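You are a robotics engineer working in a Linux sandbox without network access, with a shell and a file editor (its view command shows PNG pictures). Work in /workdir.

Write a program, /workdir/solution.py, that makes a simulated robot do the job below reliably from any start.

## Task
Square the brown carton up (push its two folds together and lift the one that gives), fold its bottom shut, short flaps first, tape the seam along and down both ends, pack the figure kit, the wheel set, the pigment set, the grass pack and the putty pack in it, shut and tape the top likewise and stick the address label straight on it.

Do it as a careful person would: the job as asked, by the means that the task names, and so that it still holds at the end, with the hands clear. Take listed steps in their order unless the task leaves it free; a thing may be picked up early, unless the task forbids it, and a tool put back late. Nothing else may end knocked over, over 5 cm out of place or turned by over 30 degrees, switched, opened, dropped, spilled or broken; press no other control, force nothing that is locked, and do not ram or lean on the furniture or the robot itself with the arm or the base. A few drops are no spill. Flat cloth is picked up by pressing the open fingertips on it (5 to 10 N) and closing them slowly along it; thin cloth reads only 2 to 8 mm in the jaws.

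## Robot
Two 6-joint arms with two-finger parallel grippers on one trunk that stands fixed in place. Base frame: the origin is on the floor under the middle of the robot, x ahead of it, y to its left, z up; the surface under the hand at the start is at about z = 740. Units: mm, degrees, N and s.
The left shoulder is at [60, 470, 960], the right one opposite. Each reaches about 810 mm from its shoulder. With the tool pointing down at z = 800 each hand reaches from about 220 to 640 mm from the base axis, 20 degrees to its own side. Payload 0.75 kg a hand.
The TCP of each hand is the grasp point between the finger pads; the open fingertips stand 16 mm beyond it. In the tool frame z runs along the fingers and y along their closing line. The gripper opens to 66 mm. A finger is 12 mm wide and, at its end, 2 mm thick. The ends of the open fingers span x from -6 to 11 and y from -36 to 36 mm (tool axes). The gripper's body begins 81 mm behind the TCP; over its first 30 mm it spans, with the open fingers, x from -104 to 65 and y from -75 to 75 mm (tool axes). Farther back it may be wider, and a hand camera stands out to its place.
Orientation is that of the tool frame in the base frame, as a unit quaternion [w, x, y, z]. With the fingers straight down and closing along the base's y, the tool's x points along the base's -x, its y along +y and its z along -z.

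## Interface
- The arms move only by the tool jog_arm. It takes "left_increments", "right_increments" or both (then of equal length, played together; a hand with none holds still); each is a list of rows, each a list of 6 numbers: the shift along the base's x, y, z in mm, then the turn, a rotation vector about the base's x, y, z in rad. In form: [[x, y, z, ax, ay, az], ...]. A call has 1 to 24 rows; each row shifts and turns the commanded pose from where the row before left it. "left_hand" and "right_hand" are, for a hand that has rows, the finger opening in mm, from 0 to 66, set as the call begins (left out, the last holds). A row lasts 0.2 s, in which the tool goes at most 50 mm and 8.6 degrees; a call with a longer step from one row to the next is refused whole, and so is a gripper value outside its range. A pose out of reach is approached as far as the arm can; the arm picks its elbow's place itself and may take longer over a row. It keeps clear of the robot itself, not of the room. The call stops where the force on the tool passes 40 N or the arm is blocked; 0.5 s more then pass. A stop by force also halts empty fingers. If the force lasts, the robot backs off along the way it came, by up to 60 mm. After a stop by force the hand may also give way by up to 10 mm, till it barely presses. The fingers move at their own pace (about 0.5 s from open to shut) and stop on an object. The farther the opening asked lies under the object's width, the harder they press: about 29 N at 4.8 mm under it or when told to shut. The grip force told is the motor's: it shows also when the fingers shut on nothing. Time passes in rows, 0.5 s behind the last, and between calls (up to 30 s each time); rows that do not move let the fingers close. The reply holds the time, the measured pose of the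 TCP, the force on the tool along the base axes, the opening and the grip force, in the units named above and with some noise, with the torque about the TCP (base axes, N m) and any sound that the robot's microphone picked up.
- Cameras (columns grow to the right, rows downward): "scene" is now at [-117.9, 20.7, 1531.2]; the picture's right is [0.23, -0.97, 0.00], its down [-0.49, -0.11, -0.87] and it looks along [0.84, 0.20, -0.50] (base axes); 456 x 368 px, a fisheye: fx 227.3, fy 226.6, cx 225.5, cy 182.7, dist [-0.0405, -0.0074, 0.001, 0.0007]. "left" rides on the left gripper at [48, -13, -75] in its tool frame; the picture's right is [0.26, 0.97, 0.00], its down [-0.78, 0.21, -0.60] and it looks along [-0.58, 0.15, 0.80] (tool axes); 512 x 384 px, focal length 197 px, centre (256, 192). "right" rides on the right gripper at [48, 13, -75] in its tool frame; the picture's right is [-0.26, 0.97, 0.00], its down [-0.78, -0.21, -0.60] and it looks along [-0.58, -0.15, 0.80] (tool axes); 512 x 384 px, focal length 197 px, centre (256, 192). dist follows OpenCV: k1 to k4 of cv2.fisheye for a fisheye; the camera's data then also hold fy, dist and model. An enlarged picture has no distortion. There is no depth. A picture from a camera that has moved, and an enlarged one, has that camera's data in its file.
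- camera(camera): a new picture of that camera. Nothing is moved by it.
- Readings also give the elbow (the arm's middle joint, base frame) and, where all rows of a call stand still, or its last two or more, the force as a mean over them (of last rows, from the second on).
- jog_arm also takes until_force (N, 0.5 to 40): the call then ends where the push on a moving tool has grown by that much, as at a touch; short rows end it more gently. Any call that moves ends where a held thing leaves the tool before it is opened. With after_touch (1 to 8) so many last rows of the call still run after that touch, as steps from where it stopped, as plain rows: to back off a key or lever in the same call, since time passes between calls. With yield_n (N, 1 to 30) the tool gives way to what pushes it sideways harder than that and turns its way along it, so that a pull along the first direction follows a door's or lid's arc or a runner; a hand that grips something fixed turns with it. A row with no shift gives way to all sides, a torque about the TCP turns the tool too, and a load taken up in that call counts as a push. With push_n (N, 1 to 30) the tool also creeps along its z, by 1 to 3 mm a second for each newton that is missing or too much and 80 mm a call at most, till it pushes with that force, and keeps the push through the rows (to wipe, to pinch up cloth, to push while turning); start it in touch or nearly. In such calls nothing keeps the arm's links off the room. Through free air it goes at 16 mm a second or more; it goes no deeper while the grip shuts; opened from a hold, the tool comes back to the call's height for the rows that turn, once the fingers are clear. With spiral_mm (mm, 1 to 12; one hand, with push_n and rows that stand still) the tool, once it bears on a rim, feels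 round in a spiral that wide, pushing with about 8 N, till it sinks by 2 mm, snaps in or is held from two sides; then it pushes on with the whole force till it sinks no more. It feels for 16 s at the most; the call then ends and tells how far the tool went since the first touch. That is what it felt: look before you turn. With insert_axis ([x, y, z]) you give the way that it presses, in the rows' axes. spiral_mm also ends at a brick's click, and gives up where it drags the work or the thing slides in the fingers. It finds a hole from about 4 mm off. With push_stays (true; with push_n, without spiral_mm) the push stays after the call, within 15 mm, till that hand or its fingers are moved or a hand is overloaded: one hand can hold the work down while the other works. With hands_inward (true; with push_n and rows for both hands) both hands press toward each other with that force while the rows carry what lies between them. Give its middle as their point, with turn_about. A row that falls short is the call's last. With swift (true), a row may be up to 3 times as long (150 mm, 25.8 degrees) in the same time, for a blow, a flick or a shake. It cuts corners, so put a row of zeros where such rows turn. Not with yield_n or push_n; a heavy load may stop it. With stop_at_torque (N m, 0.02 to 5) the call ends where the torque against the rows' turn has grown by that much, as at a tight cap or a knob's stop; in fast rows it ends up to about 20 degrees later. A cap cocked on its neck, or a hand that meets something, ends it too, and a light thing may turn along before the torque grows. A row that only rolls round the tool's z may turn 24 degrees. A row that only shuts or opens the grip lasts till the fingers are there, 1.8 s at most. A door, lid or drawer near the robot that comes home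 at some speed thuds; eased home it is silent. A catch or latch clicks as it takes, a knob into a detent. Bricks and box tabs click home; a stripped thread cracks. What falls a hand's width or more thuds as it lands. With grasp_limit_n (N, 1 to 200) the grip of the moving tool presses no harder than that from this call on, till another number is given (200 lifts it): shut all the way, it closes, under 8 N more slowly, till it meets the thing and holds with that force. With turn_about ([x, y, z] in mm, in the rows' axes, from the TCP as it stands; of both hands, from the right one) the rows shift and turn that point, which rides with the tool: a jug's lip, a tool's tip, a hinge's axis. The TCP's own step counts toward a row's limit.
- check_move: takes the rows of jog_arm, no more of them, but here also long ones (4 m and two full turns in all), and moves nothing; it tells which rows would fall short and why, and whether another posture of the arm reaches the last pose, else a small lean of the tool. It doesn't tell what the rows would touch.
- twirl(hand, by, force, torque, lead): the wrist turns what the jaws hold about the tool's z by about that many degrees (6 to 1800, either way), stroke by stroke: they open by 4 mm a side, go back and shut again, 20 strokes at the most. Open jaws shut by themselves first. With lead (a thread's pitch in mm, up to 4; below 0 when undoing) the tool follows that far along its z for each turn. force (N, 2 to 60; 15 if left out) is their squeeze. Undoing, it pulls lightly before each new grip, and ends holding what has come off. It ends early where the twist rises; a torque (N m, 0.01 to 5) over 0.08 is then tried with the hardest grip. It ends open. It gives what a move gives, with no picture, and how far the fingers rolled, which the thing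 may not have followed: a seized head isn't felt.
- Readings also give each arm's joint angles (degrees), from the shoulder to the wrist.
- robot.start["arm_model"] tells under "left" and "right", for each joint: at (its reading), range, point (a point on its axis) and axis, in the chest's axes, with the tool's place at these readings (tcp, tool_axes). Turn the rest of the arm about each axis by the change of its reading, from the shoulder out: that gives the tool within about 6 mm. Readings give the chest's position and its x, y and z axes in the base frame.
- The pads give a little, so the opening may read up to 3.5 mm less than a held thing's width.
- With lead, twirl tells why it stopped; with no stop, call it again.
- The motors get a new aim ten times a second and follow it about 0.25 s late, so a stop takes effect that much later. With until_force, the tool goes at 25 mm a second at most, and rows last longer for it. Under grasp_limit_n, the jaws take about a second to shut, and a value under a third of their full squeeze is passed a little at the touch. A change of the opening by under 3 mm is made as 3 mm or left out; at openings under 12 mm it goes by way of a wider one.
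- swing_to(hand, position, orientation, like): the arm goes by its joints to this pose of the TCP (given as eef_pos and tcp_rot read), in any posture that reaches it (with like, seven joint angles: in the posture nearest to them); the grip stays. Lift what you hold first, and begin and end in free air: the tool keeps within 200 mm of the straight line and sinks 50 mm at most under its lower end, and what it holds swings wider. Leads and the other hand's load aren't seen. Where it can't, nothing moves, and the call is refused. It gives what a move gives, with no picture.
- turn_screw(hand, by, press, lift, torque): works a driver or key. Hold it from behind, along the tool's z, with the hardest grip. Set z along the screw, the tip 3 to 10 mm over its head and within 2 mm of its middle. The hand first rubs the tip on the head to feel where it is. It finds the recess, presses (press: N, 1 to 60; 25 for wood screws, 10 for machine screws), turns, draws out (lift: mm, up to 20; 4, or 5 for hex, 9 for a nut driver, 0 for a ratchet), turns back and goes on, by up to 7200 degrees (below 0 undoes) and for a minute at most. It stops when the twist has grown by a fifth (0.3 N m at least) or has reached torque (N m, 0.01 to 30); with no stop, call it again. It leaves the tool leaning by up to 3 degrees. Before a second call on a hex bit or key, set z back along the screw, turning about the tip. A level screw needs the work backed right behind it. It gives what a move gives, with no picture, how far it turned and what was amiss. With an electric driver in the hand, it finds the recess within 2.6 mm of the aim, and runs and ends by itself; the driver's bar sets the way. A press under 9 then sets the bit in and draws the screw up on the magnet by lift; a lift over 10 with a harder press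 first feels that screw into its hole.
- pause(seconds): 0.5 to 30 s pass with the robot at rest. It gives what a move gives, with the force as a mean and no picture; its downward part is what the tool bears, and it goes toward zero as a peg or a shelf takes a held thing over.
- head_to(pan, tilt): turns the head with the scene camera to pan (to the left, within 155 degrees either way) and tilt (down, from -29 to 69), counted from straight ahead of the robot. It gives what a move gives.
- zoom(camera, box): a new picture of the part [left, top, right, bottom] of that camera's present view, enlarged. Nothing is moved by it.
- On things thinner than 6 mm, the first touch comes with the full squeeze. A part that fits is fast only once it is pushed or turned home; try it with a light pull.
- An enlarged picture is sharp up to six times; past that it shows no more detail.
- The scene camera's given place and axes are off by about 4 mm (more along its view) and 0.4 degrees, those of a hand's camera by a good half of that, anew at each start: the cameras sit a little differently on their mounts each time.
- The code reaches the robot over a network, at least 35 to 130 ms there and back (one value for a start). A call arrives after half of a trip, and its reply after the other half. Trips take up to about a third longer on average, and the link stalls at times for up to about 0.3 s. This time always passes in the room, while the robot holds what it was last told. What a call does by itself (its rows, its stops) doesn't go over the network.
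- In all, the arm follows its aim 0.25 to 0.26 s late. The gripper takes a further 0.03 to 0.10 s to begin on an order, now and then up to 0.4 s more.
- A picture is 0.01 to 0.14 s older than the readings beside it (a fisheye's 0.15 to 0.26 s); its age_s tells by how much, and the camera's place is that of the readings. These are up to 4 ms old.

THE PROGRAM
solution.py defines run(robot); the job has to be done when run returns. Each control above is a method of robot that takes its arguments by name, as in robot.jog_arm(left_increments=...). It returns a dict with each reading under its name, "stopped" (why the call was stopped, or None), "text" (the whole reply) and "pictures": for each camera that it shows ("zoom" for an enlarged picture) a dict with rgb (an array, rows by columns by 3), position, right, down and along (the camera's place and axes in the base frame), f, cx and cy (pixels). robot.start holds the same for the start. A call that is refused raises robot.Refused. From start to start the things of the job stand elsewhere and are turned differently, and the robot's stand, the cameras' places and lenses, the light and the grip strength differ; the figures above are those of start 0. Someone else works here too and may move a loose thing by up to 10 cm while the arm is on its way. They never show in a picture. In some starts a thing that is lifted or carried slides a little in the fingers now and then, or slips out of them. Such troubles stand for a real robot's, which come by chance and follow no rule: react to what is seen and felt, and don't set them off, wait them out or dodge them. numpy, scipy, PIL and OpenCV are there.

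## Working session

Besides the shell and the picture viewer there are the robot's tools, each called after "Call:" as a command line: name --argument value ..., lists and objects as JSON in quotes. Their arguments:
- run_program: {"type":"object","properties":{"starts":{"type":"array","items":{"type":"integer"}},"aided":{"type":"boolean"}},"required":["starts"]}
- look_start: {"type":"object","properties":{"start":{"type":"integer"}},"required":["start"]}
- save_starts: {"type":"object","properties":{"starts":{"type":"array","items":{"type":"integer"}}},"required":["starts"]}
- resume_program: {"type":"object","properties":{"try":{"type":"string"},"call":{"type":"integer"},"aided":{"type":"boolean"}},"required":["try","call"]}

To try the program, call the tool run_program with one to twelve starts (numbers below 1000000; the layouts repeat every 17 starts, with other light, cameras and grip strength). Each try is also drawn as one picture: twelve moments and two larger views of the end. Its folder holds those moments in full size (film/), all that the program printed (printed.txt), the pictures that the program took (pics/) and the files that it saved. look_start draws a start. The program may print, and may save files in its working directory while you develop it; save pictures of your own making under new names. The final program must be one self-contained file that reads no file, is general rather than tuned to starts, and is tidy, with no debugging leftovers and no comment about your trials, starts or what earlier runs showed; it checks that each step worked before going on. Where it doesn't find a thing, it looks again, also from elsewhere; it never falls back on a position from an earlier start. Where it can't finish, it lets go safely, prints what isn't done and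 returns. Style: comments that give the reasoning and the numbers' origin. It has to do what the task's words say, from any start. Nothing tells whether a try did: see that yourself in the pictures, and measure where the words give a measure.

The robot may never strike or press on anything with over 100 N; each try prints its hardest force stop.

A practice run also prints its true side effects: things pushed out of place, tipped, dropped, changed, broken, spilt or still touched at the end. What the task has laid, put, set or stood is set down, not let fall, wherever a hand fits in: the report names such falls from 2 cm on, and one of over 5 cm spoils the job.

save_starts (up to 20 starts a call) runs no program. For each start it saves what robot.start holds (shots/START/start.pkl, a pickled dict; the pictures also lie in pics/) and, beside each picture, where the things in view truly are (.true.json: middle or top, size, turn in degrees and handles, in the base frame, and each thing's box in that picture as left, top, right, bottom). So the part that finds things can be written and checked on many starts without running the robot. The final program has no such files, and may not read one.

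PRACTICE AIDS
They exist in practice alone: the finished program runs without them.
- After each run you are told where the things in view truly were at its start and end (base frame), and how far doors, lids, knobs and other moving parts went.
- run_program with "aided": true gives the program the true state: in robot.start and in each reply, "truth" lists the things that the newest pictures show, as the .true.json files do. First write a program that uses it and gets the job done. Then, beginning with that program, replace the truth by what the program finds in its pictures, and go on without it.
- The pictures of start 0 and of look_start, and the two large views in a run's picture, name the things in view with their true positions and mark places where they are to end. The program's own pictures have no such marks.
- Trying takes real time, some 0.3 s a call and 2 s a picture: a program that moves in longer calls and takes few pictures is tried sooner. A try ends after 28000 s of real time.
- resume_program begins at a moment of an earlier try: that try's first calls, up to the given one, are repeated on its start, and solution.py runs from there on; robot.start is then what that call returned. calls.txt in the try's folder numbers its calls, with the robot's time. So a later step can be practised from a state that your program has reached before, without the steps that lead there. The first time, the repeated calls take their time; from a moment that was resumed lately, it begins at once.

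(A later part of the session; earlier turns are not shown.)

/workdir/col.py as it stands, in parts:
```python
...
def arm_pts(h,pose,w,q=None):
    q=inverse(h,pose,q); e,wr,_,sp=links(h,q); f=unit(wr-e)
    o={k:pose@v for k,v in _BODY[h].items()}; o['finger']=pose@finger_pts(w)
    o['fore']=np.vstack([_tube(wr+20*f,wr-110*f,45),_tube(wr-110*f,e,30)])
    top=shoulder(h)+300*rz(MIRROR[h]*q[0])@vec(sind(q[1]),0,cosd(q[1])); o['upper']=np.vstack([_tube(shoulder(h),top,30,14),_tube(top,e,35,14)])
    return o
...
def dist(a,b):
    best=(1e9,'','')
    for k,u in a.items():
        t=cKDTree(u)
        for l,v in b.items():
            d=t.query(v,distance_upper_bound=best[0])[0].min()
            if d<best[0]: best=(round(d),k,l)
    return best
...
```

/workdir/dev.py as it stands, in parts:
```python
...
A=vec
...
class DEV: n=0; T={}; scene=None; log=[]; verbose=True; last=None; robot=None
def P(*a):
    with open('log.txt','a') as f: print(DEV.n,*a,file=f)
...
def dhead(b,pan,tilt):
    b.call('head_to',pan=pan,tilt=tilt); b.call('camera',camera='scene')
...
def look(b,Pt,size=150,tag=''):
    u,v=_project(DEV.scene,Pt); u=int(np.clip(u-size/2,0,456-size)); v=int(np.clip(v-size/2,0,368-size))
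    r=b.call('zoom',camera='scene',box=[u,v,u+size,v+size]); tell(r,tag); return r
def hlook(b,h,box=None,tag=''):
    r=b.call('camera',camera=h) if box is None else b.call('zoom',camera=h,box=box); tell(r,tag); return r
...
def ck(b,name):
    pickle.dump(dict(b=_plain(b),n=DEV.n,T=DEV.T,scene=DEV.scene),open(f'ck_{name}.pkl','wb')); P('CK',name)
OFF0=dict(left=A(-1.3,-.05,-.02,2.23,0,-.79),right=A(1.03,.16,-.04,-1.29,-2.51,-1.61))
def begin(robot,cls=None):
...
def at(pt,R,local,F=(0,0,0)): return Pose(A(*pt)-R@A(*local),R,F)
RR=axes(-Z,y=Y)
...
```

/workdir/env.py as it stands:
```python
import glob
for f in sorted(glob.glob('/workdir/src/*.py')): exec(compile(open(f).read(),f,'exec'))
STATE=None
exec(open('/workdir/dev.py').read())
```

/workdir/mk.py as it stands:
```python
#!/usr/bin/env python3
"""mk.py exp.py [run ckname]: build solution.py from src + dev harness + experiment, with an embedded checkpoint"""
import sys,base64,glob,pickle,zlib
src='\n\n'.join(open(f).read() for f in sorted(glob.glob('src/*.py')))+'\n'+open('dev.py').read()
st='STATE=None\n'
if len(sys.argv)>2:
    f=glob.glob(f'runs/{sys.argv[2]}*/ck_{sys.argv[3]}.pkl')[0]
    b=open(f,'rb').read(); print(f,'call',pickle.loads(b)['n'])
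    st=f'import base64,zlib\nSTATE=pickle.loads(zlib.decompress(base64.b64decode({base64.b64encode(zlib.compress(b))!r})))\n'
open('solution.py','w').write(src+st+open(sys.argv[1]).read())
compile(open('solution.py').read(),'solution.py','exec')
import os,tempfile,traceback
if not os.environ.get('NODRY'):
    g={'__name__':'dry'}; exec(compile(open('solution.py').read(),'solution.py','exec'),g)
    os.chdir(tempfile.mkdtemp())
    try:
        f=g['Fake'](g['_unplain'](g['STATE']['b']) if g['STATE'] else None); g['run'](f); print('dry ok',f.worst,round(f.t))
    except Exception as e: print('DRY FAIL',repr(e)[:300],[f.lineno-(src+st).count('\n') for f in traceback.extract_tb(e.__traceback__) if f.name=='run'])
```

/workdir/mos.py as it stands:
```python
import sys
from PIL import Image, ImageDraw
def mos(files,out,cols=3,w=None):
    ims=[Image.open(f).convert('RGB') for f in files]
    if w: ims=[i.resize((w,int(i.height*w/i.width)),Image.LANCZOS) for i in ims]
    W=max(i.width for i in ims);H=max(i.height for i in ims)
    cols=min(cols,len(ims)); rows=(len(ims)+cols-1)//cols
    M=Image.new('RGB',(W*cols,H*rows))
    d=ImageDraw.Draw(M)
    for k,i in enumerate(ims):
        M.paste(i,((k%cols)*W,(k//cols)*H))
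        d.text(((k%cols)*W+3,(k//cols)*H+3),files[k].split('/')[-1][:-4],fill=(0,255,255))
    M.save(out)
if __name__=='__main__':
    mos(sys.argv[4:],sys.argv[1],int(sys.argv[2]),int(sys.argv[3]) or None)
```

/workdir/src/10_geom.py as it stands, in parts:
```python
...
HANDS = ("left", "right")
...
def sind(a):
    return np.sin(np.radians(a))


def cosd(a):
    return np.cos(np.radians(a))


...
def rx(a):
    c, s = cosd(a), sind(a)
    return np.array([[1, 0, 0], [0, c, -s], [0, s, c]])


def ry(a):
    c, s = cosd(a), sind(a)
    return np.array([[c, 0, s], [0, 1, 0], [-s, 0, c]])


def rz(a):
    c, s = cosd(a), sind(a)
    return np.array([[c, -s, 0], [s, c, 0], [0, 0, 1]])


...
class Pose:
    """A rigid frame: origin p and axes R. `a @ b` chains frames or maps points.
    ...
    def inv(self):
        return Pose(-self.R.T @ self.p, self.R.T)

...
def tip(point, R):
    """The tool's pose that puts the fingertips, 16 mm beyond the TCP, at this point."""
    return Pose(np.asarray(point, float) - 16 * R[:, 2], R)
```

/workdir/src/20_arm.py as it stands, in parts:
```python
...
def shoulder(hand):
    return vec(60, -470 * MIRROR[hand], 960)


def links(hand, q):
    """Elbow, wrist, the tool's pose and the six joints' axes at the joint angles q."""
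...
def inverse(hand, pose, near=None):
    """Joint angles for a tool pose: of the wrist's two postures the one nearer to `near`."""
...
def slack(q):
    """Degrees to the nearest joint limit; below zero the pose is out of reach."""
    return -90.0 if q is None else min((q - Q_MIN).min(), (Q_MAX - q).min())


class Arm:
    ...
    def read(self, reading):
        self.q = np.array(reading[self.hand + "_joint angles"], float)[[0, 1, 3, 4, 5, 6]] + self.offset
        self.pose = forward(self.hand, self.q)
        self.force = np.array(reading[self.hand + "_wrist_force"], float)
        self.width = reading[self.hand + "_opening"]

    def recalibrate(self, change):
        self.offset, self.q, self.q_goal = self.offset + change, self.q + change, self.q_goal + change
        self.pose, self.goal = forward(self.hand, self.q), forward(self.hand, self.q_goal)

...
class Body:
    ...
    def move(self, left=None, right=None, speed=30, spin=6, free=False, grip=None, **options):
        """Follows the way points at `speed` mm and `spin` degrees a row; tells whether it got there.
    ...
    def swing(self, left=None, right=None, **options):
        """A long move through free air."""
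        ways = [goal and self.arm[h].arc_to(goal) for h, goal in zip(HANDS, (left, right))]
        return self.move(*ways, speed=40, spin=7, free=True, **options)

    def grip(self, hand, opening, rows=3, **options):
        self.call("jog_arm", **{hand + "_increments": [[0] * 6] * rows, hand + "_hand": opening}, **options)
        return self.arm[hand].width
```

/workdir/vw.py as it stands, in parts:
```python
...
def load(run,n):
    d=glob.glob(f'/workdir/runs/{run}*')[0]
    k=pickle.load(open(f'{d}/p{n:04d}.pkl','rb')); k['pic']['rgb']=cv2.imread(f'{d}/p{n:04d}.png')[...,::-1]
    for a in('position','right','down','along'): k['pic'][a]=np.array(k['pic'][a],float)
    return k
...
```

```bash
cd /workdir; cat > t.py <<'E'
exec(open('env.py').read()); exec(open('col.py').read())
def shell(C,a=-40):
    o={}
    t,h=np.meshgrid(np.linspace(-1,1,60),np.arange(0,90,3.)); t,h=t.ravel(),h.ravel()
    o['lw']=C@np.vstack([np.c_[s*75+0*t,110*t,744+h] for s in(1,-1)])
    o['sw']=C@np.vstack([np.c_[75*t,s*110+0*t,744+h*1.8] for s in(1,-1)])
    r=h/90*76
    o['lf']=C@np.vstack([np.c_[s*(75-r*sind(a)),107*t,833.5+r*cosd(a)] for s in(1,-1)])
    return o
C=Pose((335,25,0)); S=shell(C)
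for name,w,hh,s,roll in(('grass',42,24,-80,-28),('grass',42,24,-78,-30),('putty',30,28,76,28),('putty',30,28,72,25),('wheel',44,30,-24,0),('pigm',34,34,28,0),('pigm',34,34,28,5)):
  for pitch,x in((15,14),(15,18),(20,20)):
    bottom=750+w/2*abs(sind(roll))
    I=C@Pose((x,s,bottom),rx(roll))
    T=I@tip((0,0,hh-13),ry(-pitch)@RR)
    a=arm_pts('left',T,w+6); q=inverse('left',T)
    print(name,s,roll,pitch,x,[ (k,)+dist(a,{k:v})[:2] for k,v in S.items()],'slack',round(slack(q)),q.round(),'low',{k:round(v[:,2].min()) for k,v in a.items() if k in('plate','cube')})
E
python3 t.py
```

```text
grass -80 -28 15 14 [('lw', 8, 'cube'), ('sw', 8, 'plate'), ('lf', 8, 'cube')] slack 27 [61. 43. 86. -1. 20. 66.] low {'plate': 803, 'cube': 828}
grass -80 -28 15 18 [('lw', 12, 'cube'), ('sw', 8, 'plate'), ('lf', 9, 'd405')] slack 27 [61. 43. 85. -1. 20. 65.] low {'plate': 803, 'cube': 828}
grass -80 -28 20 20 [('lw', 6, 'cube'), ('sw', 6, 'plate'), ('lf', 6, 'cube')] slack 27 [ 62.  43.  87. -19.  18.  84.] low {'plate': 800, 'cube': 822}
grass -78 -30 15 14 [('lw', 8, 'cube'), ('sw', 13, 'plate'), ('lf', 8, 'cube')] slack 28 [61. 42. 88.  2. 17. 63.] low {'plate': 800, 'cube': 828}
grass -78 -30 15 18 [('lw', 12, 'cube'), ('sw', 13, 'plate'), ('lf', 8, 'd405')] slack 28 [60. 42. 88.  3. 17. 62.] low {'plate': 800, 'cube': 828}
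grass -78 -30 20 20 [('lw', 6, 'cube'), ('sw', 12, 'plate'), ('lf', 5, 'cube')] slack 28 [ 62.  42.  89. -19.  14.  85.] low {'plate': 797, 'cube': 821}
putty 76 28 15 14 [('lw', 5, 'cube'), ('sw', 14, 'plate'), ('lf', 4, 'cube')] slack 20 [ 64.  50.  70. -26.  80.  69.] low {'plate': 804, 'cube': 817}
putty 76 28 15 18 [('lw', 9, 'cube'), ('sw', 14, 'plate'), ('lf', 8, 'cube')] slack 19 [ 63.  51.  69. -26.  80.  69.] low {'plate': 804, 'cube': 817}
putty 76 28 20 20 [('lw', 4, 'cube'), ('sw', 12, 'plate'), ('lf', 4, 'cube')] slack 21 [ 65.  49.  73. -31.  77.  72.] low {'plate': 801, 'cube': 810}
putty 72 25 15 14 [('lw', 6, 'cube'), ('sw', 12, 'plate'), ('lf', 5, 'cube')] slack 21 [ 63.  49.  72. -25.  76.  70.] low {'plate': 809, 'cube': 819}
putty 72 25 15 18 [('lw', 10, 'cube'), ('sw', 12, 'plate'), ('lf', 9, 'cube')] slack 21 [ 63.  49.  72. -25.  77.  69.] low {'plate': 809, 'cube': 819}
putty 72 25 20 20 [('lw', 4, 'cube'), ('sw', 10, 'plate'), ('lf', 4, 'cube')] slack 22 [ 65.  48.  75. -30.  74.  73.] low {'plate': 805, 'cube': 812}
wheel -24 0 15 14 [('lw', 10, 'cube'), ('sw', 14, 'plate'), ('lf', 9, 'cube')] slack 23 [ 64.  47.  72. -16.  56.  72.] low {'plate': 843, 'cube': 832}
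wheel -24 0 15 18 [('lw', 14, 'cube'), ('sw', 14, 'plate'), ('lf', 13, 'cube')] slack 22 [ 63.  48.  71. -16.  56.  72.] low {'plate': 843, 'cube': 832}
wheel -24 0 20 20 [('lw', 8, 'cube'), ('sw', 14, 'plate'), ('lf', 7, 'cube')] slack 23 [ 65.  47.  74. -23.  53.  78.] low {'plate': 840, 'cube': 824}
pigm 28 0 15 14 [('lw', 11, 'cube'), ('sw', 10, 'plate'), ('lf', 10, 'cube')] slack 31 [ 61.  39.  87. -18.  48.  72.] low {'plate': 847, 'cube': 836}
pigm 28 0 15 18 [('lw', 14, 'cube'), ('sw', 10, 'plate'), ('lf', 14, 'cube')] slack 31 [ 60.  39.  86. -18.  48.  71.] low {'plate': 847, 'cube': 836}
pigm 28 0 20 20 [('lw', 9, 'cube'), ('sw', 10, 'plate'), ('lf', 8, 'cube')] slack 31 [ 62.  39.  89. -25.  46.  79.] low {'plate': 844, 'cube': 828}
pigm 28 5 15 14 [('lw', 10, 'cube'), ('sw', 19, 'plate'), ('lf', 10, 'cube')] slack 28 [ 62.  42.  82. -19.  56.  72.] low {'plate': 842, 'cube': 835}
pigm 28 5 15 18 [('lw', 14, 'cube'), ('sw', 19, 'plate'), ('lf', 14, 'cube')] slack 28 [ 62.  42.  81. -19.  56.  71.] low {'plate': 842, 'cube': 835}
pigm 28 5 20 20 [('lw', 8, 'cube'), ('sw', 18, 'plate'), ('lf', 8, 'cube')] slack 29 [ 63.  41.  84. -25.  53.  77.] low {'plate': 839, 'cube': 828}
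```

```bash
cd /workdir; python3 mos.py v/a.png 4 456 runs/027_start0/p0008.png runs/027_start1/p0008.png runs/028_start9/p0008.png runs/028_start14/p0008.png; python3 - <<'E'
import pickle
for k,v in pickle.load(open('/workdir/runs/065_start0/ck_b.pkl','rb'))['T'].items():
    if 'label' in k or 'inside' in k or 'leaf' in k or 'goal' in k: print(v)
E
cat start0/pics/000_scene.true.json 2>/dev/null | head -5; ls runs/065_start0 runs/065_start0/film
```

```text
{'name': 'brown carton inside', 'top': [325.0, -60.0, 748.0], 'size': [208.0, 138.0], 'yaw': 85.0, 'n': 286}
{'name': 'address label', 'centre': [580.0, -10.0, 815.0], 'size': [76.0, 114.0, 0.0], 'yaw': -90.0, 'tilt': 0, 'foot_top_z': [814.0, 816.0], 'n': 286}
{'name': 'label feeder', 'centre': [606.0, -10.0, 777.0], 'size': [120.0, 118.0, 75.0], 'yaw': -90.0, 'tilt': 0, 'foot_top_z': [740.0, 815.0], 'n': 157}
runs/065_start0:
calls.txt
ck_a.pkl
ck_b.pkl
film
film.png
log.txt
p0272.pkl
p0272.png
p0273.pkl
p0273.png
p0275.pkl
p0275.png
p0277.pkl
p0277.png
p0279.pkl
p0279.png
p0280.pkl
p0280.png
p0282.pkl
p0282.png
p0285.pkl
p0285.png
p0286.pkl
p0286.png
pics
printed.txt
solution.py
tr.pkl

runs/065_start0/film:
00_418s.png
01_418s.png
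02_440s.png
03_440s.png
04_464s.png
05_464s.png
06_490s.png
07_490s.png
08_524s.png
09_524s.png
10_524s.png
11_524s.png
```

View /workdir/v/a.png

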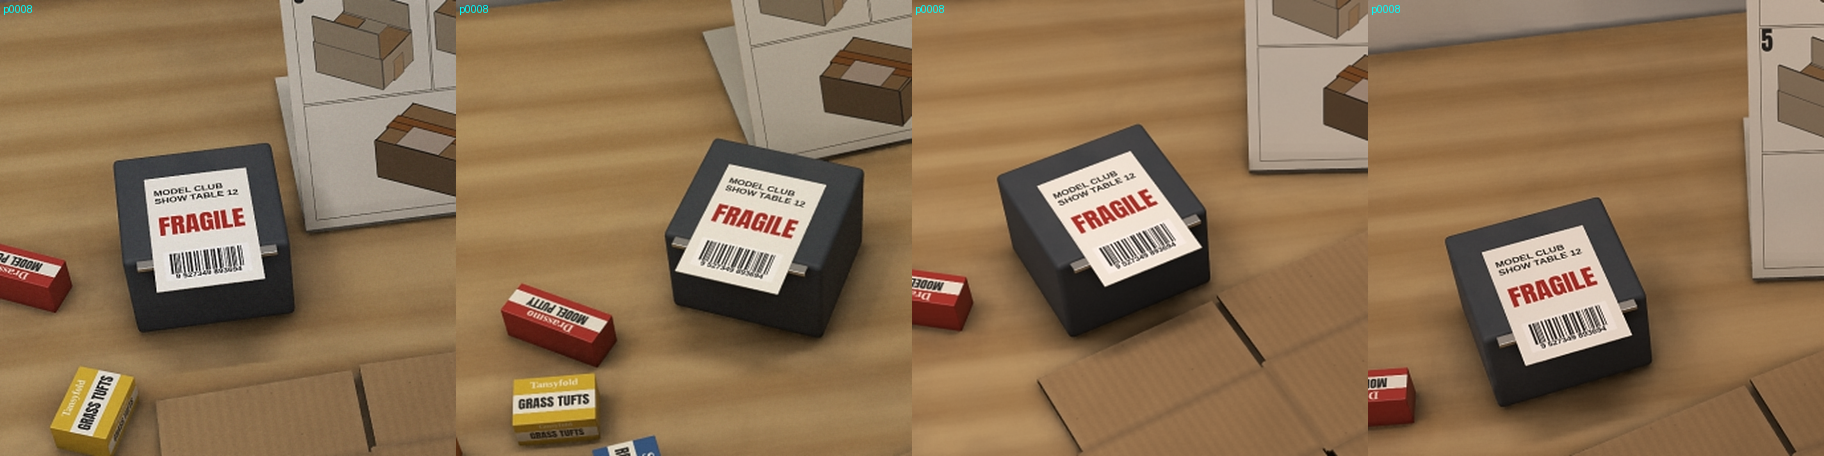

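View /workdir/runs/065_start0/film.png

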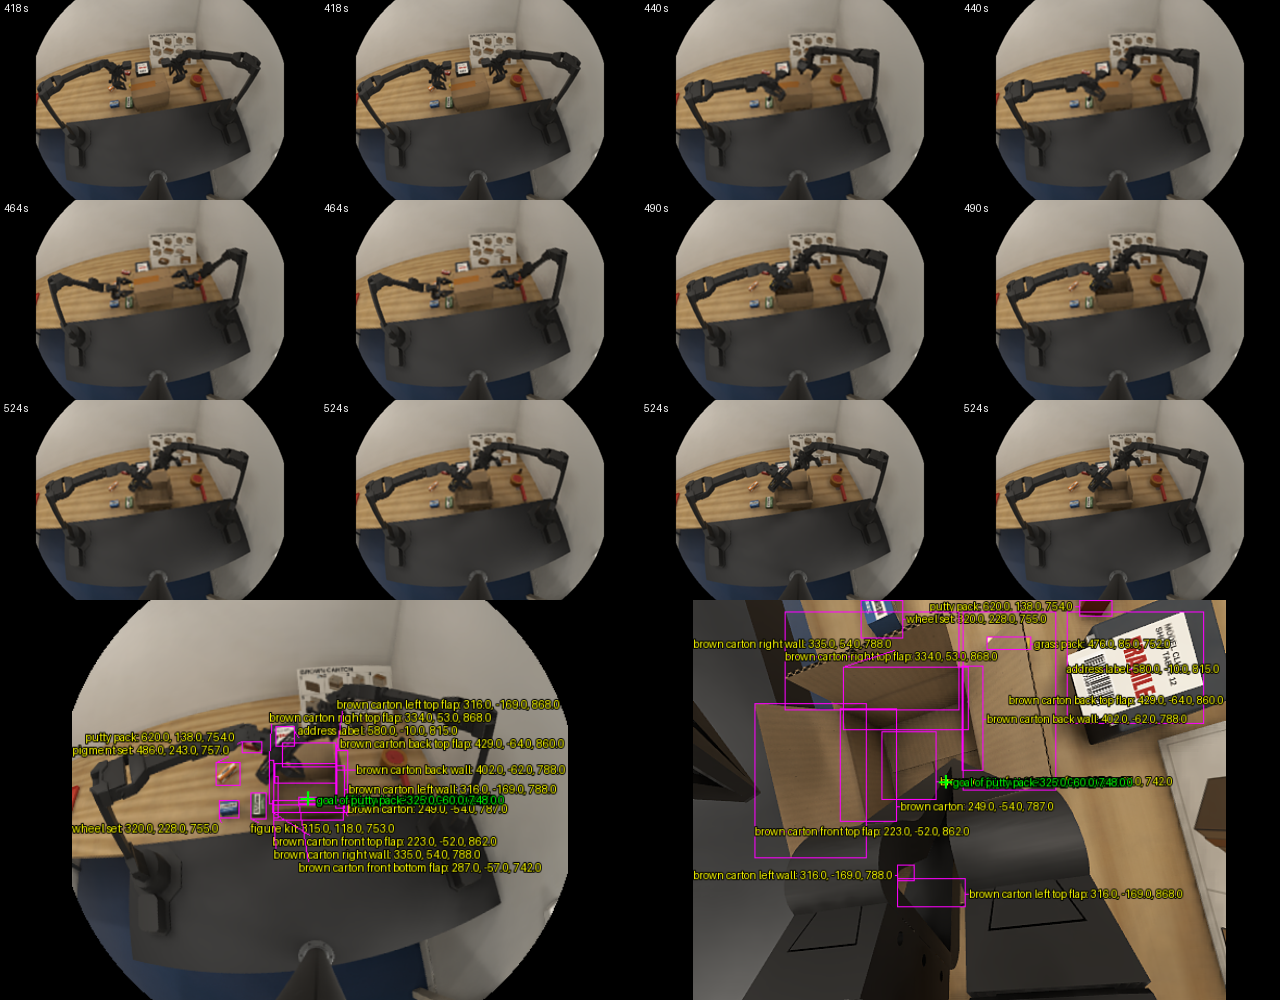

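```bash
cd /workdir
cat > e1.py <<'E'
def lab(b,tag=''):
    t=DEV.T.get('address label'); P('label',tag,t)
def run(robot):
    b=begin(robot); L,R=b.arm['left'],b.arm['right']; DEV.verbose=True
    for h in HANDS: b.arm[h].recalibrate(OFF0[h])
    dhead(b,0,50)
    TP=A(2.5,0,16)
    def g(x,z,tilt): return at((x,-10,z),ry(tilt-90)@rz(90*SG)@RR,TP)
    b.swing(left=Pose((280,300,1040),RR),right=g(440,900,25),grip={'right':24})
    b.move(right=g(505,815+12,20),free=True); look(b,A(520,-10,815),100); hlook(b,'right')
    b.move(right=g(536,815,20),speed=6); look(b,A(520,-10,815),100); ck(b,'a')
    b.grip('right',0,rows=5); look(b,A(520,-10,815),100); hlook(b,'right'); lab(b)
    b.move(right=g(532,830,20),speed=3); look(b,A(520,-10,815),100); lab(b)
    b.move(right=g(520,850,20),speed=3); look(b,A(520,-10,815),100); lab(b)
    b.move(right=g(500,880,20),speed=4); look(b,A(520,-10,850),100); lab(b)
    b.move(right=g(460,930,20),speed=6); look(b,A(500,-10,900),120); hlook(b,'right'); lab(b); ck(b,'b')
    b.move(right=at((450,0,930),rz(70)@ry(-70)@rz(90*SG)@RR,TP)); look(b,A(450,40,900),120); lab(b)
SG=1
E
python3 mk.py e1.py; sed -i 's/^SG=1/SG=-1/' e1.py; python3 mk.py e1.py; python3 - <<'E'
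exec(open('/workdir/env.py').read())
for SG in(1,-1):
    R=ry(-70)@rz(90*SG)@RR; print(R.round(2), inverse('right',at((536,-10,815),R,A(2.5,0,16))))
E
```

```text
dry ok {'left': {'slack': 33, 'pitch': 85, 'jump': 2}, 'right': {'slack': 1, 'pitch': 26, 'jump': 340}} 21
dry ok {'left': {'slack': 33, 'pitch': 85, 'jump': 1}, 'right': {'slack': 4, 'pitch': 24, 'jump': 338}} 26
[[-0.  -0.3  0.9]
 [-1.   0.   0. ]
 [-0.  -0.9 -0.3]] [ 59.4  59.9  64.5 -89.1  54.   28.6]
[[-0.   0.3  0.9]
 [ 1.   0.   0. ]
 [-0.   0.9 -0.3]] [  59.2   59.1   66.3  -90.    53.8 -150.2]
```

```bash
cd /workdir; sed -i 's/^SG=-1/SG=1/; /rz(70)@ry(-70)/d' e1.py; python3 mk.py e1.py
```

```text
dry ok {'left': {'slack': 33, 'pitch': 85, 'jump': 2}, 'right': {'slack': 10, 'pitch': 57, 'jump': 4}} 18
```

Call:
run_program --starts '[0]' --aided true

```text
start 0: the program ran to its end; ended at 22 s after 20 calls; force stops 0; side effects: show label is still touched; show label does not stay where it was left; picture: runs/066_start0/film.png
truly, at the start (base frame, mm): brown carton middle [365.0, -65.0, 742.0], turned -90.0 degrees; figure kit middle [318.0, 117.0, 753.0], turned 177.0 degrees; brown carton inside top [325.0, -65.0, 818.0], turned -90.0 degrees; wheel set middle [320.0, 228.0, 755.0], turned 90.0 degrees; pigment set middle [486.0, 243.0, 757.0], turned -48.0 degrees; grass pack middle [476.0, 85.0, 752.0], turned -24.0 degrees; putty pack middle [620.0, 138.0, 754.0], turned 61.0 degrees; address label middle [580.0, -10.0, 815.0], turned -90.0 degrees; brown carton back bottom flap middle [281.0, -215.0, 751.0], turned to 0.0 degrees (shut 90.0, open 0.0); brown carton back wall middle [365.0, -215.0, 751.0], turned to 178.0 degrees (shut 90.0, open 0.0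); brown carton front bottom flap middle [281.0, -65.0, 742.0], turned to 0.0 degrees (shut 90.0, open 0.0); brown carton left bottom flap middle [285.0, -30.0, 748.0], turned to 0.0 degrees (shut 90.0, open 0.0); brown carton left wall middle [365.0, -30.0, 748.0], turned to 2.0 degrees (shut 90.0, open 0.0); brown carton back top flap middle [449.0, -215.0, 751.0], turned to 0.0 degrees (shut 90.0, open 0.0); brown carton front top flap middle [449.0, -65.0, 742.0], turned to 0.0 degrees (shut 90.0, open 0.0); brown carton left top flap middle [445.0, -30.0, 748.0], turned to 0.0 degrees (shut 90.0, open 0.0)
truly, at the end (base frame, mm): brown carton middle [365.0, -65.0, 742.0], turned -90.0 degrees; figure kit middle [318.0, 117.0, 753.0], turned 177.0 degrees; brown carton inside top [325.0, -65.0, 818.0], turned -90.0 degrees; wheel set middle [320.0, 228.0, 755.0], turned 90.0 degrees; pigment set middle [486.0, 243.0, 757.0], turned -48.0 degrees; grass pack middle [476.0, 85.0, 752.0], turned -24.0 degrees; putty pack middle [620.0, 138.0, 754.0], turned 61.0 degrees; address label middle [493.0, -9.0, 898.0], turned -90.0 degrees; brown carton left top flap middle [445.0, -30.0, 748.0], turned to 0.0 degrees (shut 90.0, open 0.0); brown carton front top flap middle [449.0, -65.0, 742.0], turned to 0.0 degrees (shut 90.0, open 0.0); brown carton left wall middle [365.0, -30.0, 748.0], turned to 2.0 degrees (shut 90.0, open 0.0); label feeder middle [606.0, -10.0, 777.0], turned -90.0 degrees; brown carton left bottom flap middle [285.0, -30.0, 748.0], turned to 0.0 degrees (shut 90.0, open 0.0); brown carton front bottom flap middle [281.0, -65.0, 742.0], turned to 0.0 degrees (shut 90.0, open 0.0); brown carton back top flap middle [449.0, -215.0, 751.0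], turned to 0.0 degrees (shut 90.0, open 0.0); brown carton back wall middle [365.0, -215.0, 751.0], turned to 178.0 degrees (shut 90.0, open 0.0)
truly, parts that move: brown carton back bottom flap turns from 90 (shut) to 0 (open) degrees: 0 at the start, 0 to 0 on the way, 0 at the end; brown carton back wall turns from 90 (shut) to 0 (open) degrees: 178 at the start, 178 to 178 on the way, 178 at the end; brown carton front bottom flap turns from 90 (shut) to 0 (open) degrees: 0 at the start, 0 to 0 on the way, 0 at the end; brown carton left bottom flap turns from 90 (shut) to 0 (open) degrees: 0 at the start, 0 to 0 on the way, 0 at the end; brown carton left wall turns from 90 (shut) to 0 (open) degrees: 2 at the start, 2 to 2 on the way, 2 at the end; brown carton back top flap turns from 90 (shut) to 0 (open) degrees: 0 at the start, 0 to 0 on the way, 0 at the end; brown carton front top flap turns from 90 (shut) to 0 (open) degrees: 0 at the start, 0 to 0 on the way, 0 at the end; brown carton left top flap turns from 90 (shut) to 0 (open) degrees: 0 at the start, 0 to 0 on the way, 0 at the end
```

```bash
cd /workdir; N=10 ./S 5 380
```

```text
/workdir/runs/066_start0/
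3 l [ 280  300 1040] e [ 0.4 -0.3 -0. ] [0 0 0] F [ 6 -6  4] o 66.0 q [ 38 -15 110   0  85  38]
3 r [425  -7 908] e [-0.8  0.9  1.2] [0 0 0] F [1 1 4] o 24.2 q [ 68  41  81 -77  59  23]
4 r [493  -9 835] e [ 2.9 -1.7  2.1] [0 0 0] F [ -8 -11   6] o 24.2 q [ 62  55  71 -89  56  31]
5 T  C[365, -65, 742] yaw-90 tilt0 In[325, -65, 818] bt=0 bw=178 fB=0 ft=0 lB=0 lt=0 lw=2
6 T  C[365, -65, 742] yaw-90 tilt0 In[325, -65, 818] bt=0 bw=178 fB=0 ft=0 lB=0 lt=0 lw=2
7 r [521  -8 821] e [ 0.3 -0.2  0.1] [0 0 0] F [ -9 -13   5] o 24.2 q [ 59  60  65 -90  54  29]
8 T  C[365, -65, 742] yaw-90 tilt0 In[325, -65, 818] bt=0 bw=178 fB=0 ft=0 lB=0 lt=0 lw=2
8 CK a
9 r grip 0 -> 0.0
10 T  C[365, -65, 742] yaw-90 tilt0 In[325, -65, 818] bt=0 bw=178 fB=0 ft=0 lB=0 lt=0 lw=2
11 T  C[365, -65, 742] yaw-90 tilt0 In[325, -65, 818] bt=0 bw=178 fB=0 ft=0 lB=0 lt=0 lw=2
11 label  {'name': 'address label', 'centre': [581.0, -10.0, 821.0], 'size': [76.0, 114.0, 0.0], 'yaw': -90.0, 'tilt': 0, 'foot_top_z': [815.0, 827.0], 'n': 11}
12 r [518 -10 829] e [ 1.5 -2.1 -6.8] [-1  0  0] F [11 16 -9] o 0.0 q [ 60  58  66 -89  54  28]
13 T  C[365, -65, 742] yaw-90 tilt0 In[325, -65, 818] bt=0 bw=178 fB=0 ft=0 lB=0 lt=0 lw=2
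13 label  {'name': 'address label', 'centre': [576.0, -13.0, 822.0], 'size': [76.0, 114.0, 0.0], 'yaw': -90.0, 'tilt': 0, 'foot_top_z': [815.0, 829.0], 'n': 13}
14 r [503  -7 846] e [-2.5  0.8 -9. ] [-1  0  0] F [10 14 -9] o 0.0 q [ 61  55  69 -88  56  27]
15 T  C[365, -65, 742] yaw-90 tilt0 In[325, -65, 818] bt=0 bw=178 fB=0 ft=0 lB=0 lt=0 lw=2
15 label  {'name': 'address label', 'centre': [559.0, -11.0, 831.0], 'size': [76.0, 114.0, 0.0], 'yaw': -90.0, 'tilt': 17, 'foot_top_z': [815.0, 847.0], 'n': 15}
16 r [483  -7 877] e [-1.6  0.5 -8.6] [-1  0  0] F [ 8 14 -8] o 0.0 q [ 63  50  73 -86  57  26]
17 T  C[365, -65, 742] yaw-90 tilt0 In[325, -65, 818] bt=0 bw=178 fB=0 ft=0 lB=0 lt=0 lw=2
17 label  {'name': 'address label', 'centre': [533.0, -10.0, 848.0], 'size': [76.0, 114.0, 0.0], 'yaw': -90.0, 'tilt': 34, 'foot_top_z': [818.0, 877.0], 'n': 17}
18 r [444  -7 928] e [-1.4  0.7 -7.3] [-1  0  0] F [ 7 14 -6] o 0.0 q [ 67  41  79 -83  61  24]
19 T  C[365, -65, 742] yaw-90 tilt0 In[325, -65, 818] bt=0 bw=178 fB=0 ft=0 lB=0 lt=0 lw=2
20 T  C[365, -65, 742] yaw-90 tilt0 In[325, -65, 818] bt=0 bw=178 fB=0 ft=0 lB=0 lt=0 lw=2
20 label  {'name': 'address label', 'centre': [493.0, -9.0, 898.0], 'size': [76.0, 114.0, 0.0], 'yaw': -90.0, 'tilt': 34, 'foot_top_z': [869.0, 927.0], 'n': 20}
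20 CK b
```

View /workdir/v/a.png

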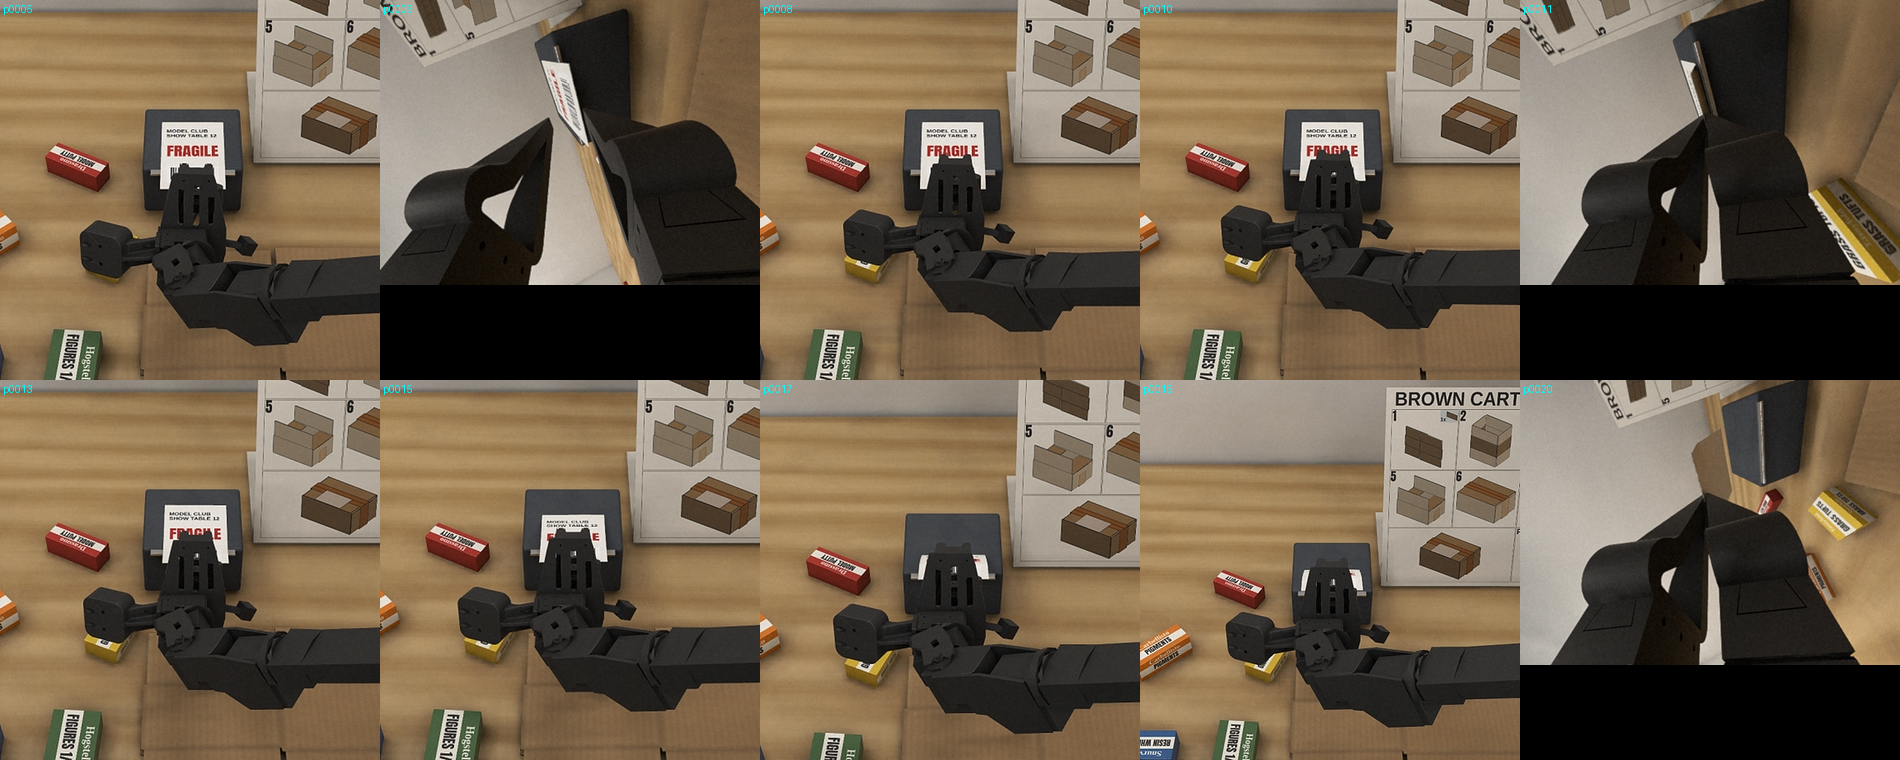

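```bash
cd /workdir
cat > t.py <<'E'
exec(open('env.py').read())
np.set_printoptions(precision=3)
def grav(h,q):
    e,w,T,spin=links(h,q); s=shoulder(h); piv=np.array([s,s,e,w,w,w])
    L=lambda p:np.cross(spin,p-piv)@(-Z)
    return np.array([L((s+e)/2)*A(1,1,0,0,0,0),L(e+.55*(w-e))*A(1,1,1,0,0,0),L(T@A(-8,0,-90))])/300
rows=[]
for st in(0,1,2):
    tr=[]
    with open(f'runs/061_start{st}/tr.pkl','rb') as f:
        try:
            while 1: tr.append(pickle.load(f))
        except EOFError: pass
    for h in HANDS:
        prev=None
        for t in tr:
            d=t[h]
            if not d['moved']: continue
            qs=inverse(h,Pose(*d['sent']),d['q'])
            if prev is not None: rows.append((st,h,d['q'],qs-d['q'],d['q']-prev,grav(h,d['q']),d['F']))
            prev=d['q']
pickle.dump(rows,open('v/lag.pkl','wb'))
for j in range(6):
    R=[r for r in rows if abs(r[4][j])>2]
    y=np.array([r[3][j] for r in R]); s=np.array([np.sign(r[4][j]) for r in R]); g=np.array([r[5][:,j] for r in R]); tau=g@A(.8,.75,.95)
    for name,M in(('const',np.c_[s,g[:,2]]),('load',np.c_[s,s*abs(tau),g[:,2]]),('load+tau',np.c_[s,s*abs(tau),tau]),('all',np.c_[s,s*abs(tau),g,np.ones(len(s))])):
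        x=np.linalg.lstsq(M,y,rcond=None)[0]; print(j,len(y),name,x,'rms %.3f'%np.std(y-M@x))
    for st in range(3):
        for h in HANDS:
            m=np.array([r[0]==st and r[1]==h for r in R]); M=np.c_[s,s*abs(tau),tau][m]; x=np.linalg.lstsq(M,y[m],rcond=None)[0]; print('     ',st,h,x,'%.3f'%np.std(y[m]-M@x))
E
python3 t.py
```

```text
0 149 const [0.199 0.   ] rms 0.255
0 149 load [0.199 0.    0.   ] rms 0.255
0 149 load+tau [0.199 0.    0.   ] rms 0.255
0 149 all [ 0.172  0.     0.     0.     0.    -0.211] rms 0.254
      0 left [0.134 0.    0.   ] 0.202
      0 right [0.193 0.    0.   ] 0.284
      1 left [0.191 0.    0.   ] 0.266
      1 right [0.234 0.    0.   ] 0.239
      2 left [0.259 0.    0.   ] 0.249
      2 right [0.184 0.    0.   ] 0.170
1 201 const [ 0.513 -0.994] rms 0.460
1 201 load [ 0.214  0.172 -1.014] rms 0.449
1 201 load+tau [ 0.326  0.135 -0.623] rms 0.466
1 201 all [ 0.144  0.209  2.973 -2.824  0.76  -0.336] rms 0.427
      0 left [ 0.287  0.209 -0.637] 0.274
      0 right [ 0.492  0.015 -0.735] 0.514
      1 left [-0.031  0.346 -0.528] 0.208
      1 right [ 0.403  0.032 -0.616] 0.491
      2 left [ 0.285  0.255 -0.809] 0.282
      2 right [ 0.719 -0.114 -0.472] 0.482
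2 178 const [ 0.247 -0.123] rms 0.485
2 178 load [ 0.212  0.032 -0.122] rms 0.485
2 178 load+tau [ 0.207  0.036 -0.089] rms 0.485
2 178 all [ 0.056  0.173  0.     0.399 -1.088  0.62 ] rms 0.472
      0 left [-0.055  0.265  0.014] 0.417
      0 right [ 0.833 -0.576 -0.201] 0.495
      1 left [-0.207  0.442 -0.286] 0.340
      1 right [ 0.718 -0.422 -0.08 ] 0.431
      2 left [-0.128  0.308  0.075] 0.637
      2 right [ 0.09   0.134 -0.084] 0.407
3 155 const [ 0.043 -0.395] rms 0.436
3 155 load [-0.005  0.477 -0.368] rms 0.435
3 155 load+tau [-0.005  0.477 -0.388] rms 0.435
3 155 all [-0.017  0.499 -0.     0.    -1.839 -0.236] rms 0.420
      0 left [ 0.177 -0.898 -0.828] 0.240
      0 right [-0.202  1.817 -0.089] 0.676
      1 left [ 0.089 -0.078  0.473] 0.373
      1 right [ 0.157 -0.4   -0.695] 0.255
      2 left [-0.11   0.804 -0.819] 0.402
      2 right [-0.106  1.518 -0.205] 0.370
4 197 const [ 0.21  -1.231] rms 0.427
4 197 load [ 0.276 -0.753 -1.28 ] rms 0.422
4 197 load+tau [ 0.276 -0.753 -1.347] rms 0.422
4 197 all [ 0.274 -0.78  -0.     0.    -0.728  0.137] rms 0.417
      0 left [ 0.26  -1.422 -0.874] 0.270
      0 right [ 0.326 -0.704 -2.379] 0.549
      1 left [ 0.244 -1.523 -1.851] 0.352
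      1 right [ 0.252  0.106 -1.504] 0.317
      2 left [ 0.411 -0.916  0.05 ] 0.501
      2 right [ 0.249 -0.069 -1.877] 0.303
5 186 const [ 0.17  -3.651] rms 0.455
5 186 load [  0.304 -21.356  -9.202] rms 0.441
5 186 load+tau [  0.304 -21.356  -9.686] rms 0.441
5 186 all [  0.269 -19.743   0.      0.    -14.884   0.108] rms 0.438
      0 left [  0.176  -5.411 -16.402] 0.271
      0 right [  0.519 -31.439  -2.413] 0.562
      1 left [  0.086  -3.689 -11.661] 0.291
      1 right [ 0.241 -8.378 15.555] 0.285
      2 left [  0.28  -24.226 -26.397] 0.450
      2 right [  0.282 -18.104 -11.011] 0.479
```

```bash
cd /workdir; cat > t.py <<'E'
exec(open('env.py').read())
np.set_printoptions(precision=3)
def grav(h,q):
    e,w,T,spin=links(h,q); s=shoulder(h); piv=np.array([s,s,e,w,w,w])
    L=lambda p:np.cross(spin,p-piv)@(-Z)
    return np.array([L((s+e)/2)*A(1,1,0,0,0,0),L(e+.55*(w-e))*A(1,1,1,0,0,0),L(T@A(-8,0,-90))])/300
def jac(h,q):
    e,w,T,spin=links(h,q); s=shoulder(h); piv=np.array([s,s,e,w,w,w])
    return np.vstack([np.cross(spin,T.p-piv).T*np.pi/180,spin.T])
def trs(run):
    tr=[]
    with open(f'runs/{run}/tr.pkl','rb') as f:
        try:
            while 1: tr.append(pickle.load(f))
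        except EOFError: pass
    return tr
rows=[]
for st in(0,1,2):
    tr=trs(f'061_start{st}')
    for h in HANDS:
        prev=None
        for t in tr:
            d=t[h]
            if not d['moved']: continue
            qs=inverse(h,Pose(*d['sent']),d['q'])
            if prev is not None: rows.append(dict(k=(st,h),n=t['n'],q=d['q'],lag=qs-d['q'],dq=d['q']-prev,g=grav(h,d['q']),F=d['F'],Ji=np.linalg.inv(jac(h,d['q']))))
            prev=d['q']
for r in rows[:30]: print(r['n'],r['q'].round(),r['dq'].round(),r['lag'].round(2))
keys=sorted({r['k'] for r in rows})
def fit(load=True,each=False):
    M=[];y=[];J=[]
    for r in rows:
        tau=A(.8,.75,.95)@r['g']
        for j in range(6):
            if abs(r['dq'][j])<2: continue
            m=np.zeros(18*6+36); o=18*keys.index(r['k'])*each; s=np.sign(r['dq'][j])
            m[o+j]=s; m[o+6+j]=s*abs(tau[j])*load; m[o+12+j]=tau[j]; i=108+6*keys.index(r['k']); m[i:i+6]=r['Ji'][j]
            M.append(m); y.append(r['lag'][j]); J.append(j)
    M,y,J=map(np.array,(M,y,J)); x=np.linalg.solve(M.T@M+1e-4*np.eye(M.shape[1]),M.T@y); e=y-M@x
    print('rms',A(*[e[J==j].std() for j in range(6)]))
    for k in range(6 if each else 1): print(x[18*k:18*k+6],x[18*k+6:18*k+12],x[18*k+12:18*k+18])
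    print(x[108:].reshape(6,6))
fit(False); fit(); fit(each=True)
E
python3 t.py
```

```text
7 [43. 11. 98. 12. 70. 68.] [ 38.  37. -20.  12. -17.  63.] [ 0.   -0.66 -0.97  0.06  0.26  0.41]
10 [43. 11. 98. 12. 70. 68.] [ 0.  0. -0.  0.  0.  0.] [ 0.   -0.66 -0.87 -0.04  0.26  0.41]
11 [40. 10. 95. 11. 76. 76.] [-3. -1. -3. -1.  5.  8.] [-0.   -1.81 -0.66 -0.11  0.37  0.31]
14 [40. 10. 95. 11. 76. 76.] [ 0.  0. -0.  0.  0.  0.] [-0.   -1.81 -0.56 -0.21  0.37  0.31]
15 [46. 18. 92. 10. 63. 65.] [  6.   8.  -3.  -1. -13. -11.] [ 0.   -0.64 -0.4   0.06 -0.06 -0.44]
18 [ 34.  -2. 113.  -1.  60.  68.] [-12. -20.  21. -11.  -3.   3.] [-0.09 -1.51  0.08 -0.34  0.11  0.06]
21 [ 27.   9. 124.   3.  47.  58.] [ -7.  11.  11.   4. -13. -10.] [ 0.09 -0.39  0.42 -0.02 -0.22 -0.06]
24 [ 27.   3. 120.   3.  58.  58.] [-0. -6. -4. -1. 11.  0.] [ 0.19 -1.95 -0.5  -0.31  0.35  0.5 ]
25 [ 18.  -7. 124.   3.  56.  49.] [ -8. -10.   4.   0.  -2. -10.] [-0.32 -1.45  0.23  0.15 -0.19 -0.64]
28 [ 18.  -7. 124.   3.  56.  49.] [ 0. -0.  0.  0.  0.  0.] [-0.32 -1.35  0.23  0.15 -0.19 -0.64]
29 [ 24. -16. 126.   0.  70.  69.] [ 6. -9.  2. -3. 14. 21.] [ 0.21 -1.36  0.21 -0.31  0.46  0.04]
32 [ 24. -16. 126.   0.  70.  69.] [0. 0. 0. 0. 0. 0.] [ 0.21 -1.36  0.21 -0.31  0.46  0.04]
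33 [ 26. -29. 136.  -0.  69.  85.] [  2. -13.  10.  -0.  -1.  16.] [ 0.06 -0.97  0.27 -0.12  0.09  0.1 ]
36 [ 26. -29. 136.  -0.  69.  85.] [0. 0. 0. 0. 0. 0.] [ 0.06 -0.97  0.17 -0.12  0.09  0.1 ]
37 [ 34. -22. 136.   5.  62.  96.] [ 8.  7.  0.  5. -7. 10.] [-0.13 -0.35  0.09  0.38  0.13 -0.3 ]
40 [ 34. -22. 136.   5.  62.  96.] [0. 0. 0. 0. 0. 0.] [-0.13 -0.35 -0.01  0.38  0.13 -0.3 ]
41 [ 23. -18. 152.  14.  40.  89.] [-11.   4.  16.   9. -22.  -7.] [-0.14 -0.28  0.38 -0.01 -0.2   0.13]
44 [ 23. -25. 148.  12.  51.  92.] [ 0. -7. -4. -2. 11.  4.] [-0.14 -1.49 -0.62 -0.49  0.83  0.57]
45 [ 10. -22. 140.  29.  59. 114.] [-13.   3.  -7.  18.   8.  22.] [-0.22 -0.49 -0.76  0.    0.52  0.32]
48 [ 37.  30. 110.  74.  75.  63.] [ 27.  51. -30.  45.  16. -51.] [ 0.01 -0.9  -0.15  0.39 -0.06 -0.09]
51 [ 17.  30. 101.  49.  65.  72.] [-20.   0.  -9. -25. -10.   9.] [-0.05 -0.4   0.32  0.28 -0.14 -0.14]
54 [17. 25. 99. 47. 70. 78.] [ 0. -5. -2. -2.  5.  6.] [-0.05 -2.07 -0.63 -0.07  0.62  0.02]
55 [ 41.  31. 100.  47.  79.  98.] [24.  7.  1.  0.  9. 19.] [ 0.09 -0.61  0.41  0.32 -0.13 -0.02]
58 [ 41.  27.  99.  47.  82. 102.] [ 0. -4. -1. -1.  4.  4.] [ 0.09 -2.03 -0.4  -0.07  0.43  0.11]
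59 [ 27.  49.  59.  45.  90. 103.] [-14.  22. -40.  -1.   7.   1.] [-0.05 -0.8   0.65 -0.06 -0.03 -0.07]
62 [ 35.   6. 125.  79.  44.  54.] [  8. -44.  66.  34. -46. -49.] [-0.06 -1.96  0.33 -0.14  0.05  0.17]
65 [ 10. -28. 146.  32.  51.   0.] [-25. -33.  21. -47.   7. -53.] [-0.6  -1.34  0.1  -0.    0.62 -0.28]
68 [-12.  -5. 146.  47.  53. -15.] [-22.  23.  -0.  15.   2. -15.] [-0.53 -0.12  0.51  0.33 -0.06 -1.11]
71 [-12. -10. 144.  43.  59.  -9.] [-0. -6. -2. -4.  6.  6.] [-0.33 -1.49 -0.56 -0.27  0.37  0.01]
72 [ 16.  10. 122.  47.  54. -33.] [ 28.  21. -22.   4.  -4. -24.] [-0.23 -0.55  0.46  0.34  0.17 -0.59]
rms [0.204 0.413 0.381 0.322 0.371 0.352]
[0.095 0.513 0.308 0.094 0.178 0.142] [0. 0. 0. 0. 0. 0.] [  0.     -0.298  -0.38   -2.594  -1.302 -11.576]
[[-1.934  2.063  0.835  0.141 -0.104 -0.06 ]
 [-0.61  -2.228  3.628 -0.179 -0.317 -0.049]
 [-0.554  2.269  0.969  0.233 -0.088 -0.123]
 [-0.828 -2.129  2.031 -0.094 -0.137 -0.212]
 [-1.982  2.356  2.543  0.098 -0.333  0.031]
 [-1.272 -2.233  0.759 -0.154  0.111  0.047]]
rms [0.204 0.399 0.378 0.323 0.365 0.344]
[0.091 0.173 0.115 0.058 0.221 0.244] [  0.      0.195   0.177   0.363  -0.508 -15.693] [  0.     -0.306  -0.416  -2.745  -1.363 -15.026]
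[[-2.121  2.176  0.75   0.17  -0.094 -0.079]
 [-0.92  -2.305  3.429 -0.202 -0.295 -0.016]
 [-0.744  2.382  0.884  0.261 -0.078 -0.143]
 [-1.143 -2.207  1.832 -0.117 -0.114 -0.179]
 [-2.179  2.469  2.451  0.127 -0.323  0.01 ]
 [-1.583 -2.311  0.559 -0.178  0.134  0.077]]
rms [0.196 0.385 0.371 0.306 0.352 0.325]
[ 0.034  0.179 -0.088  0.218  0.186  0.2  ] [ 0.     0.235  0.355 -0.982 -0.988 -3.628] [  0.     -0.392  -0.502  -2.827  -1.247 -12.859]
[ 0.08   0.125  0.607 -0.102  0.271  0.32 ] [  0.      0.199  -0.305   1.666  -0.655 -22.747] [  0.     -0.311  -0.433  -4.262  -2.099 -25.837]
[ 0.089 -0.119 -0.25   0.152  0.19   0.187] [ 0.     0.368  0.52  -0.126 -1.595 -6.167] [ 0.    -0.345 -0.625 -2.834 -1.754 -8.979]
[0.115 0.059 0.408 0.191 0.195 0.135] [ 0.     0.198 -0.079 -0.417  0.384 -7.869] [ 0.    -0.245 -0.403 -1.538 -1.532  3.91 ]
[ 0.134  0.18  -0.103 -0.052  0.3    0.242] [  0.      0.265   0.387   0.52   -0.397 -19.637] [  0.     -0.339  -0.468  -2.95   -0.99  -30.999]
[ 0.111  0.666  0.026 -0.017  0.248  0.248] [ 0.    -0.09   0.233  1.074 -0.163 -8.573] [  0.     -0.306  -0.111  -1.956  -1.102 -10.745]
[[-2.695  2.323 -0.099  0.229  0.079 -0.113]
 [-0.931 -2.661  3.138 -0.311 -0.325  0.045]
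 [-1.922  2.751 -0.06   0.344  0.111 -0.197]
 [-1.008 -1.874  2.592  0.005 -0.203 -0.222]
 [-2.448  2.569  2.062  0.174 -0.241  0.039]
 [ 0.059 -1.662  1.611 -0.033 -0.046  0.013]]
```

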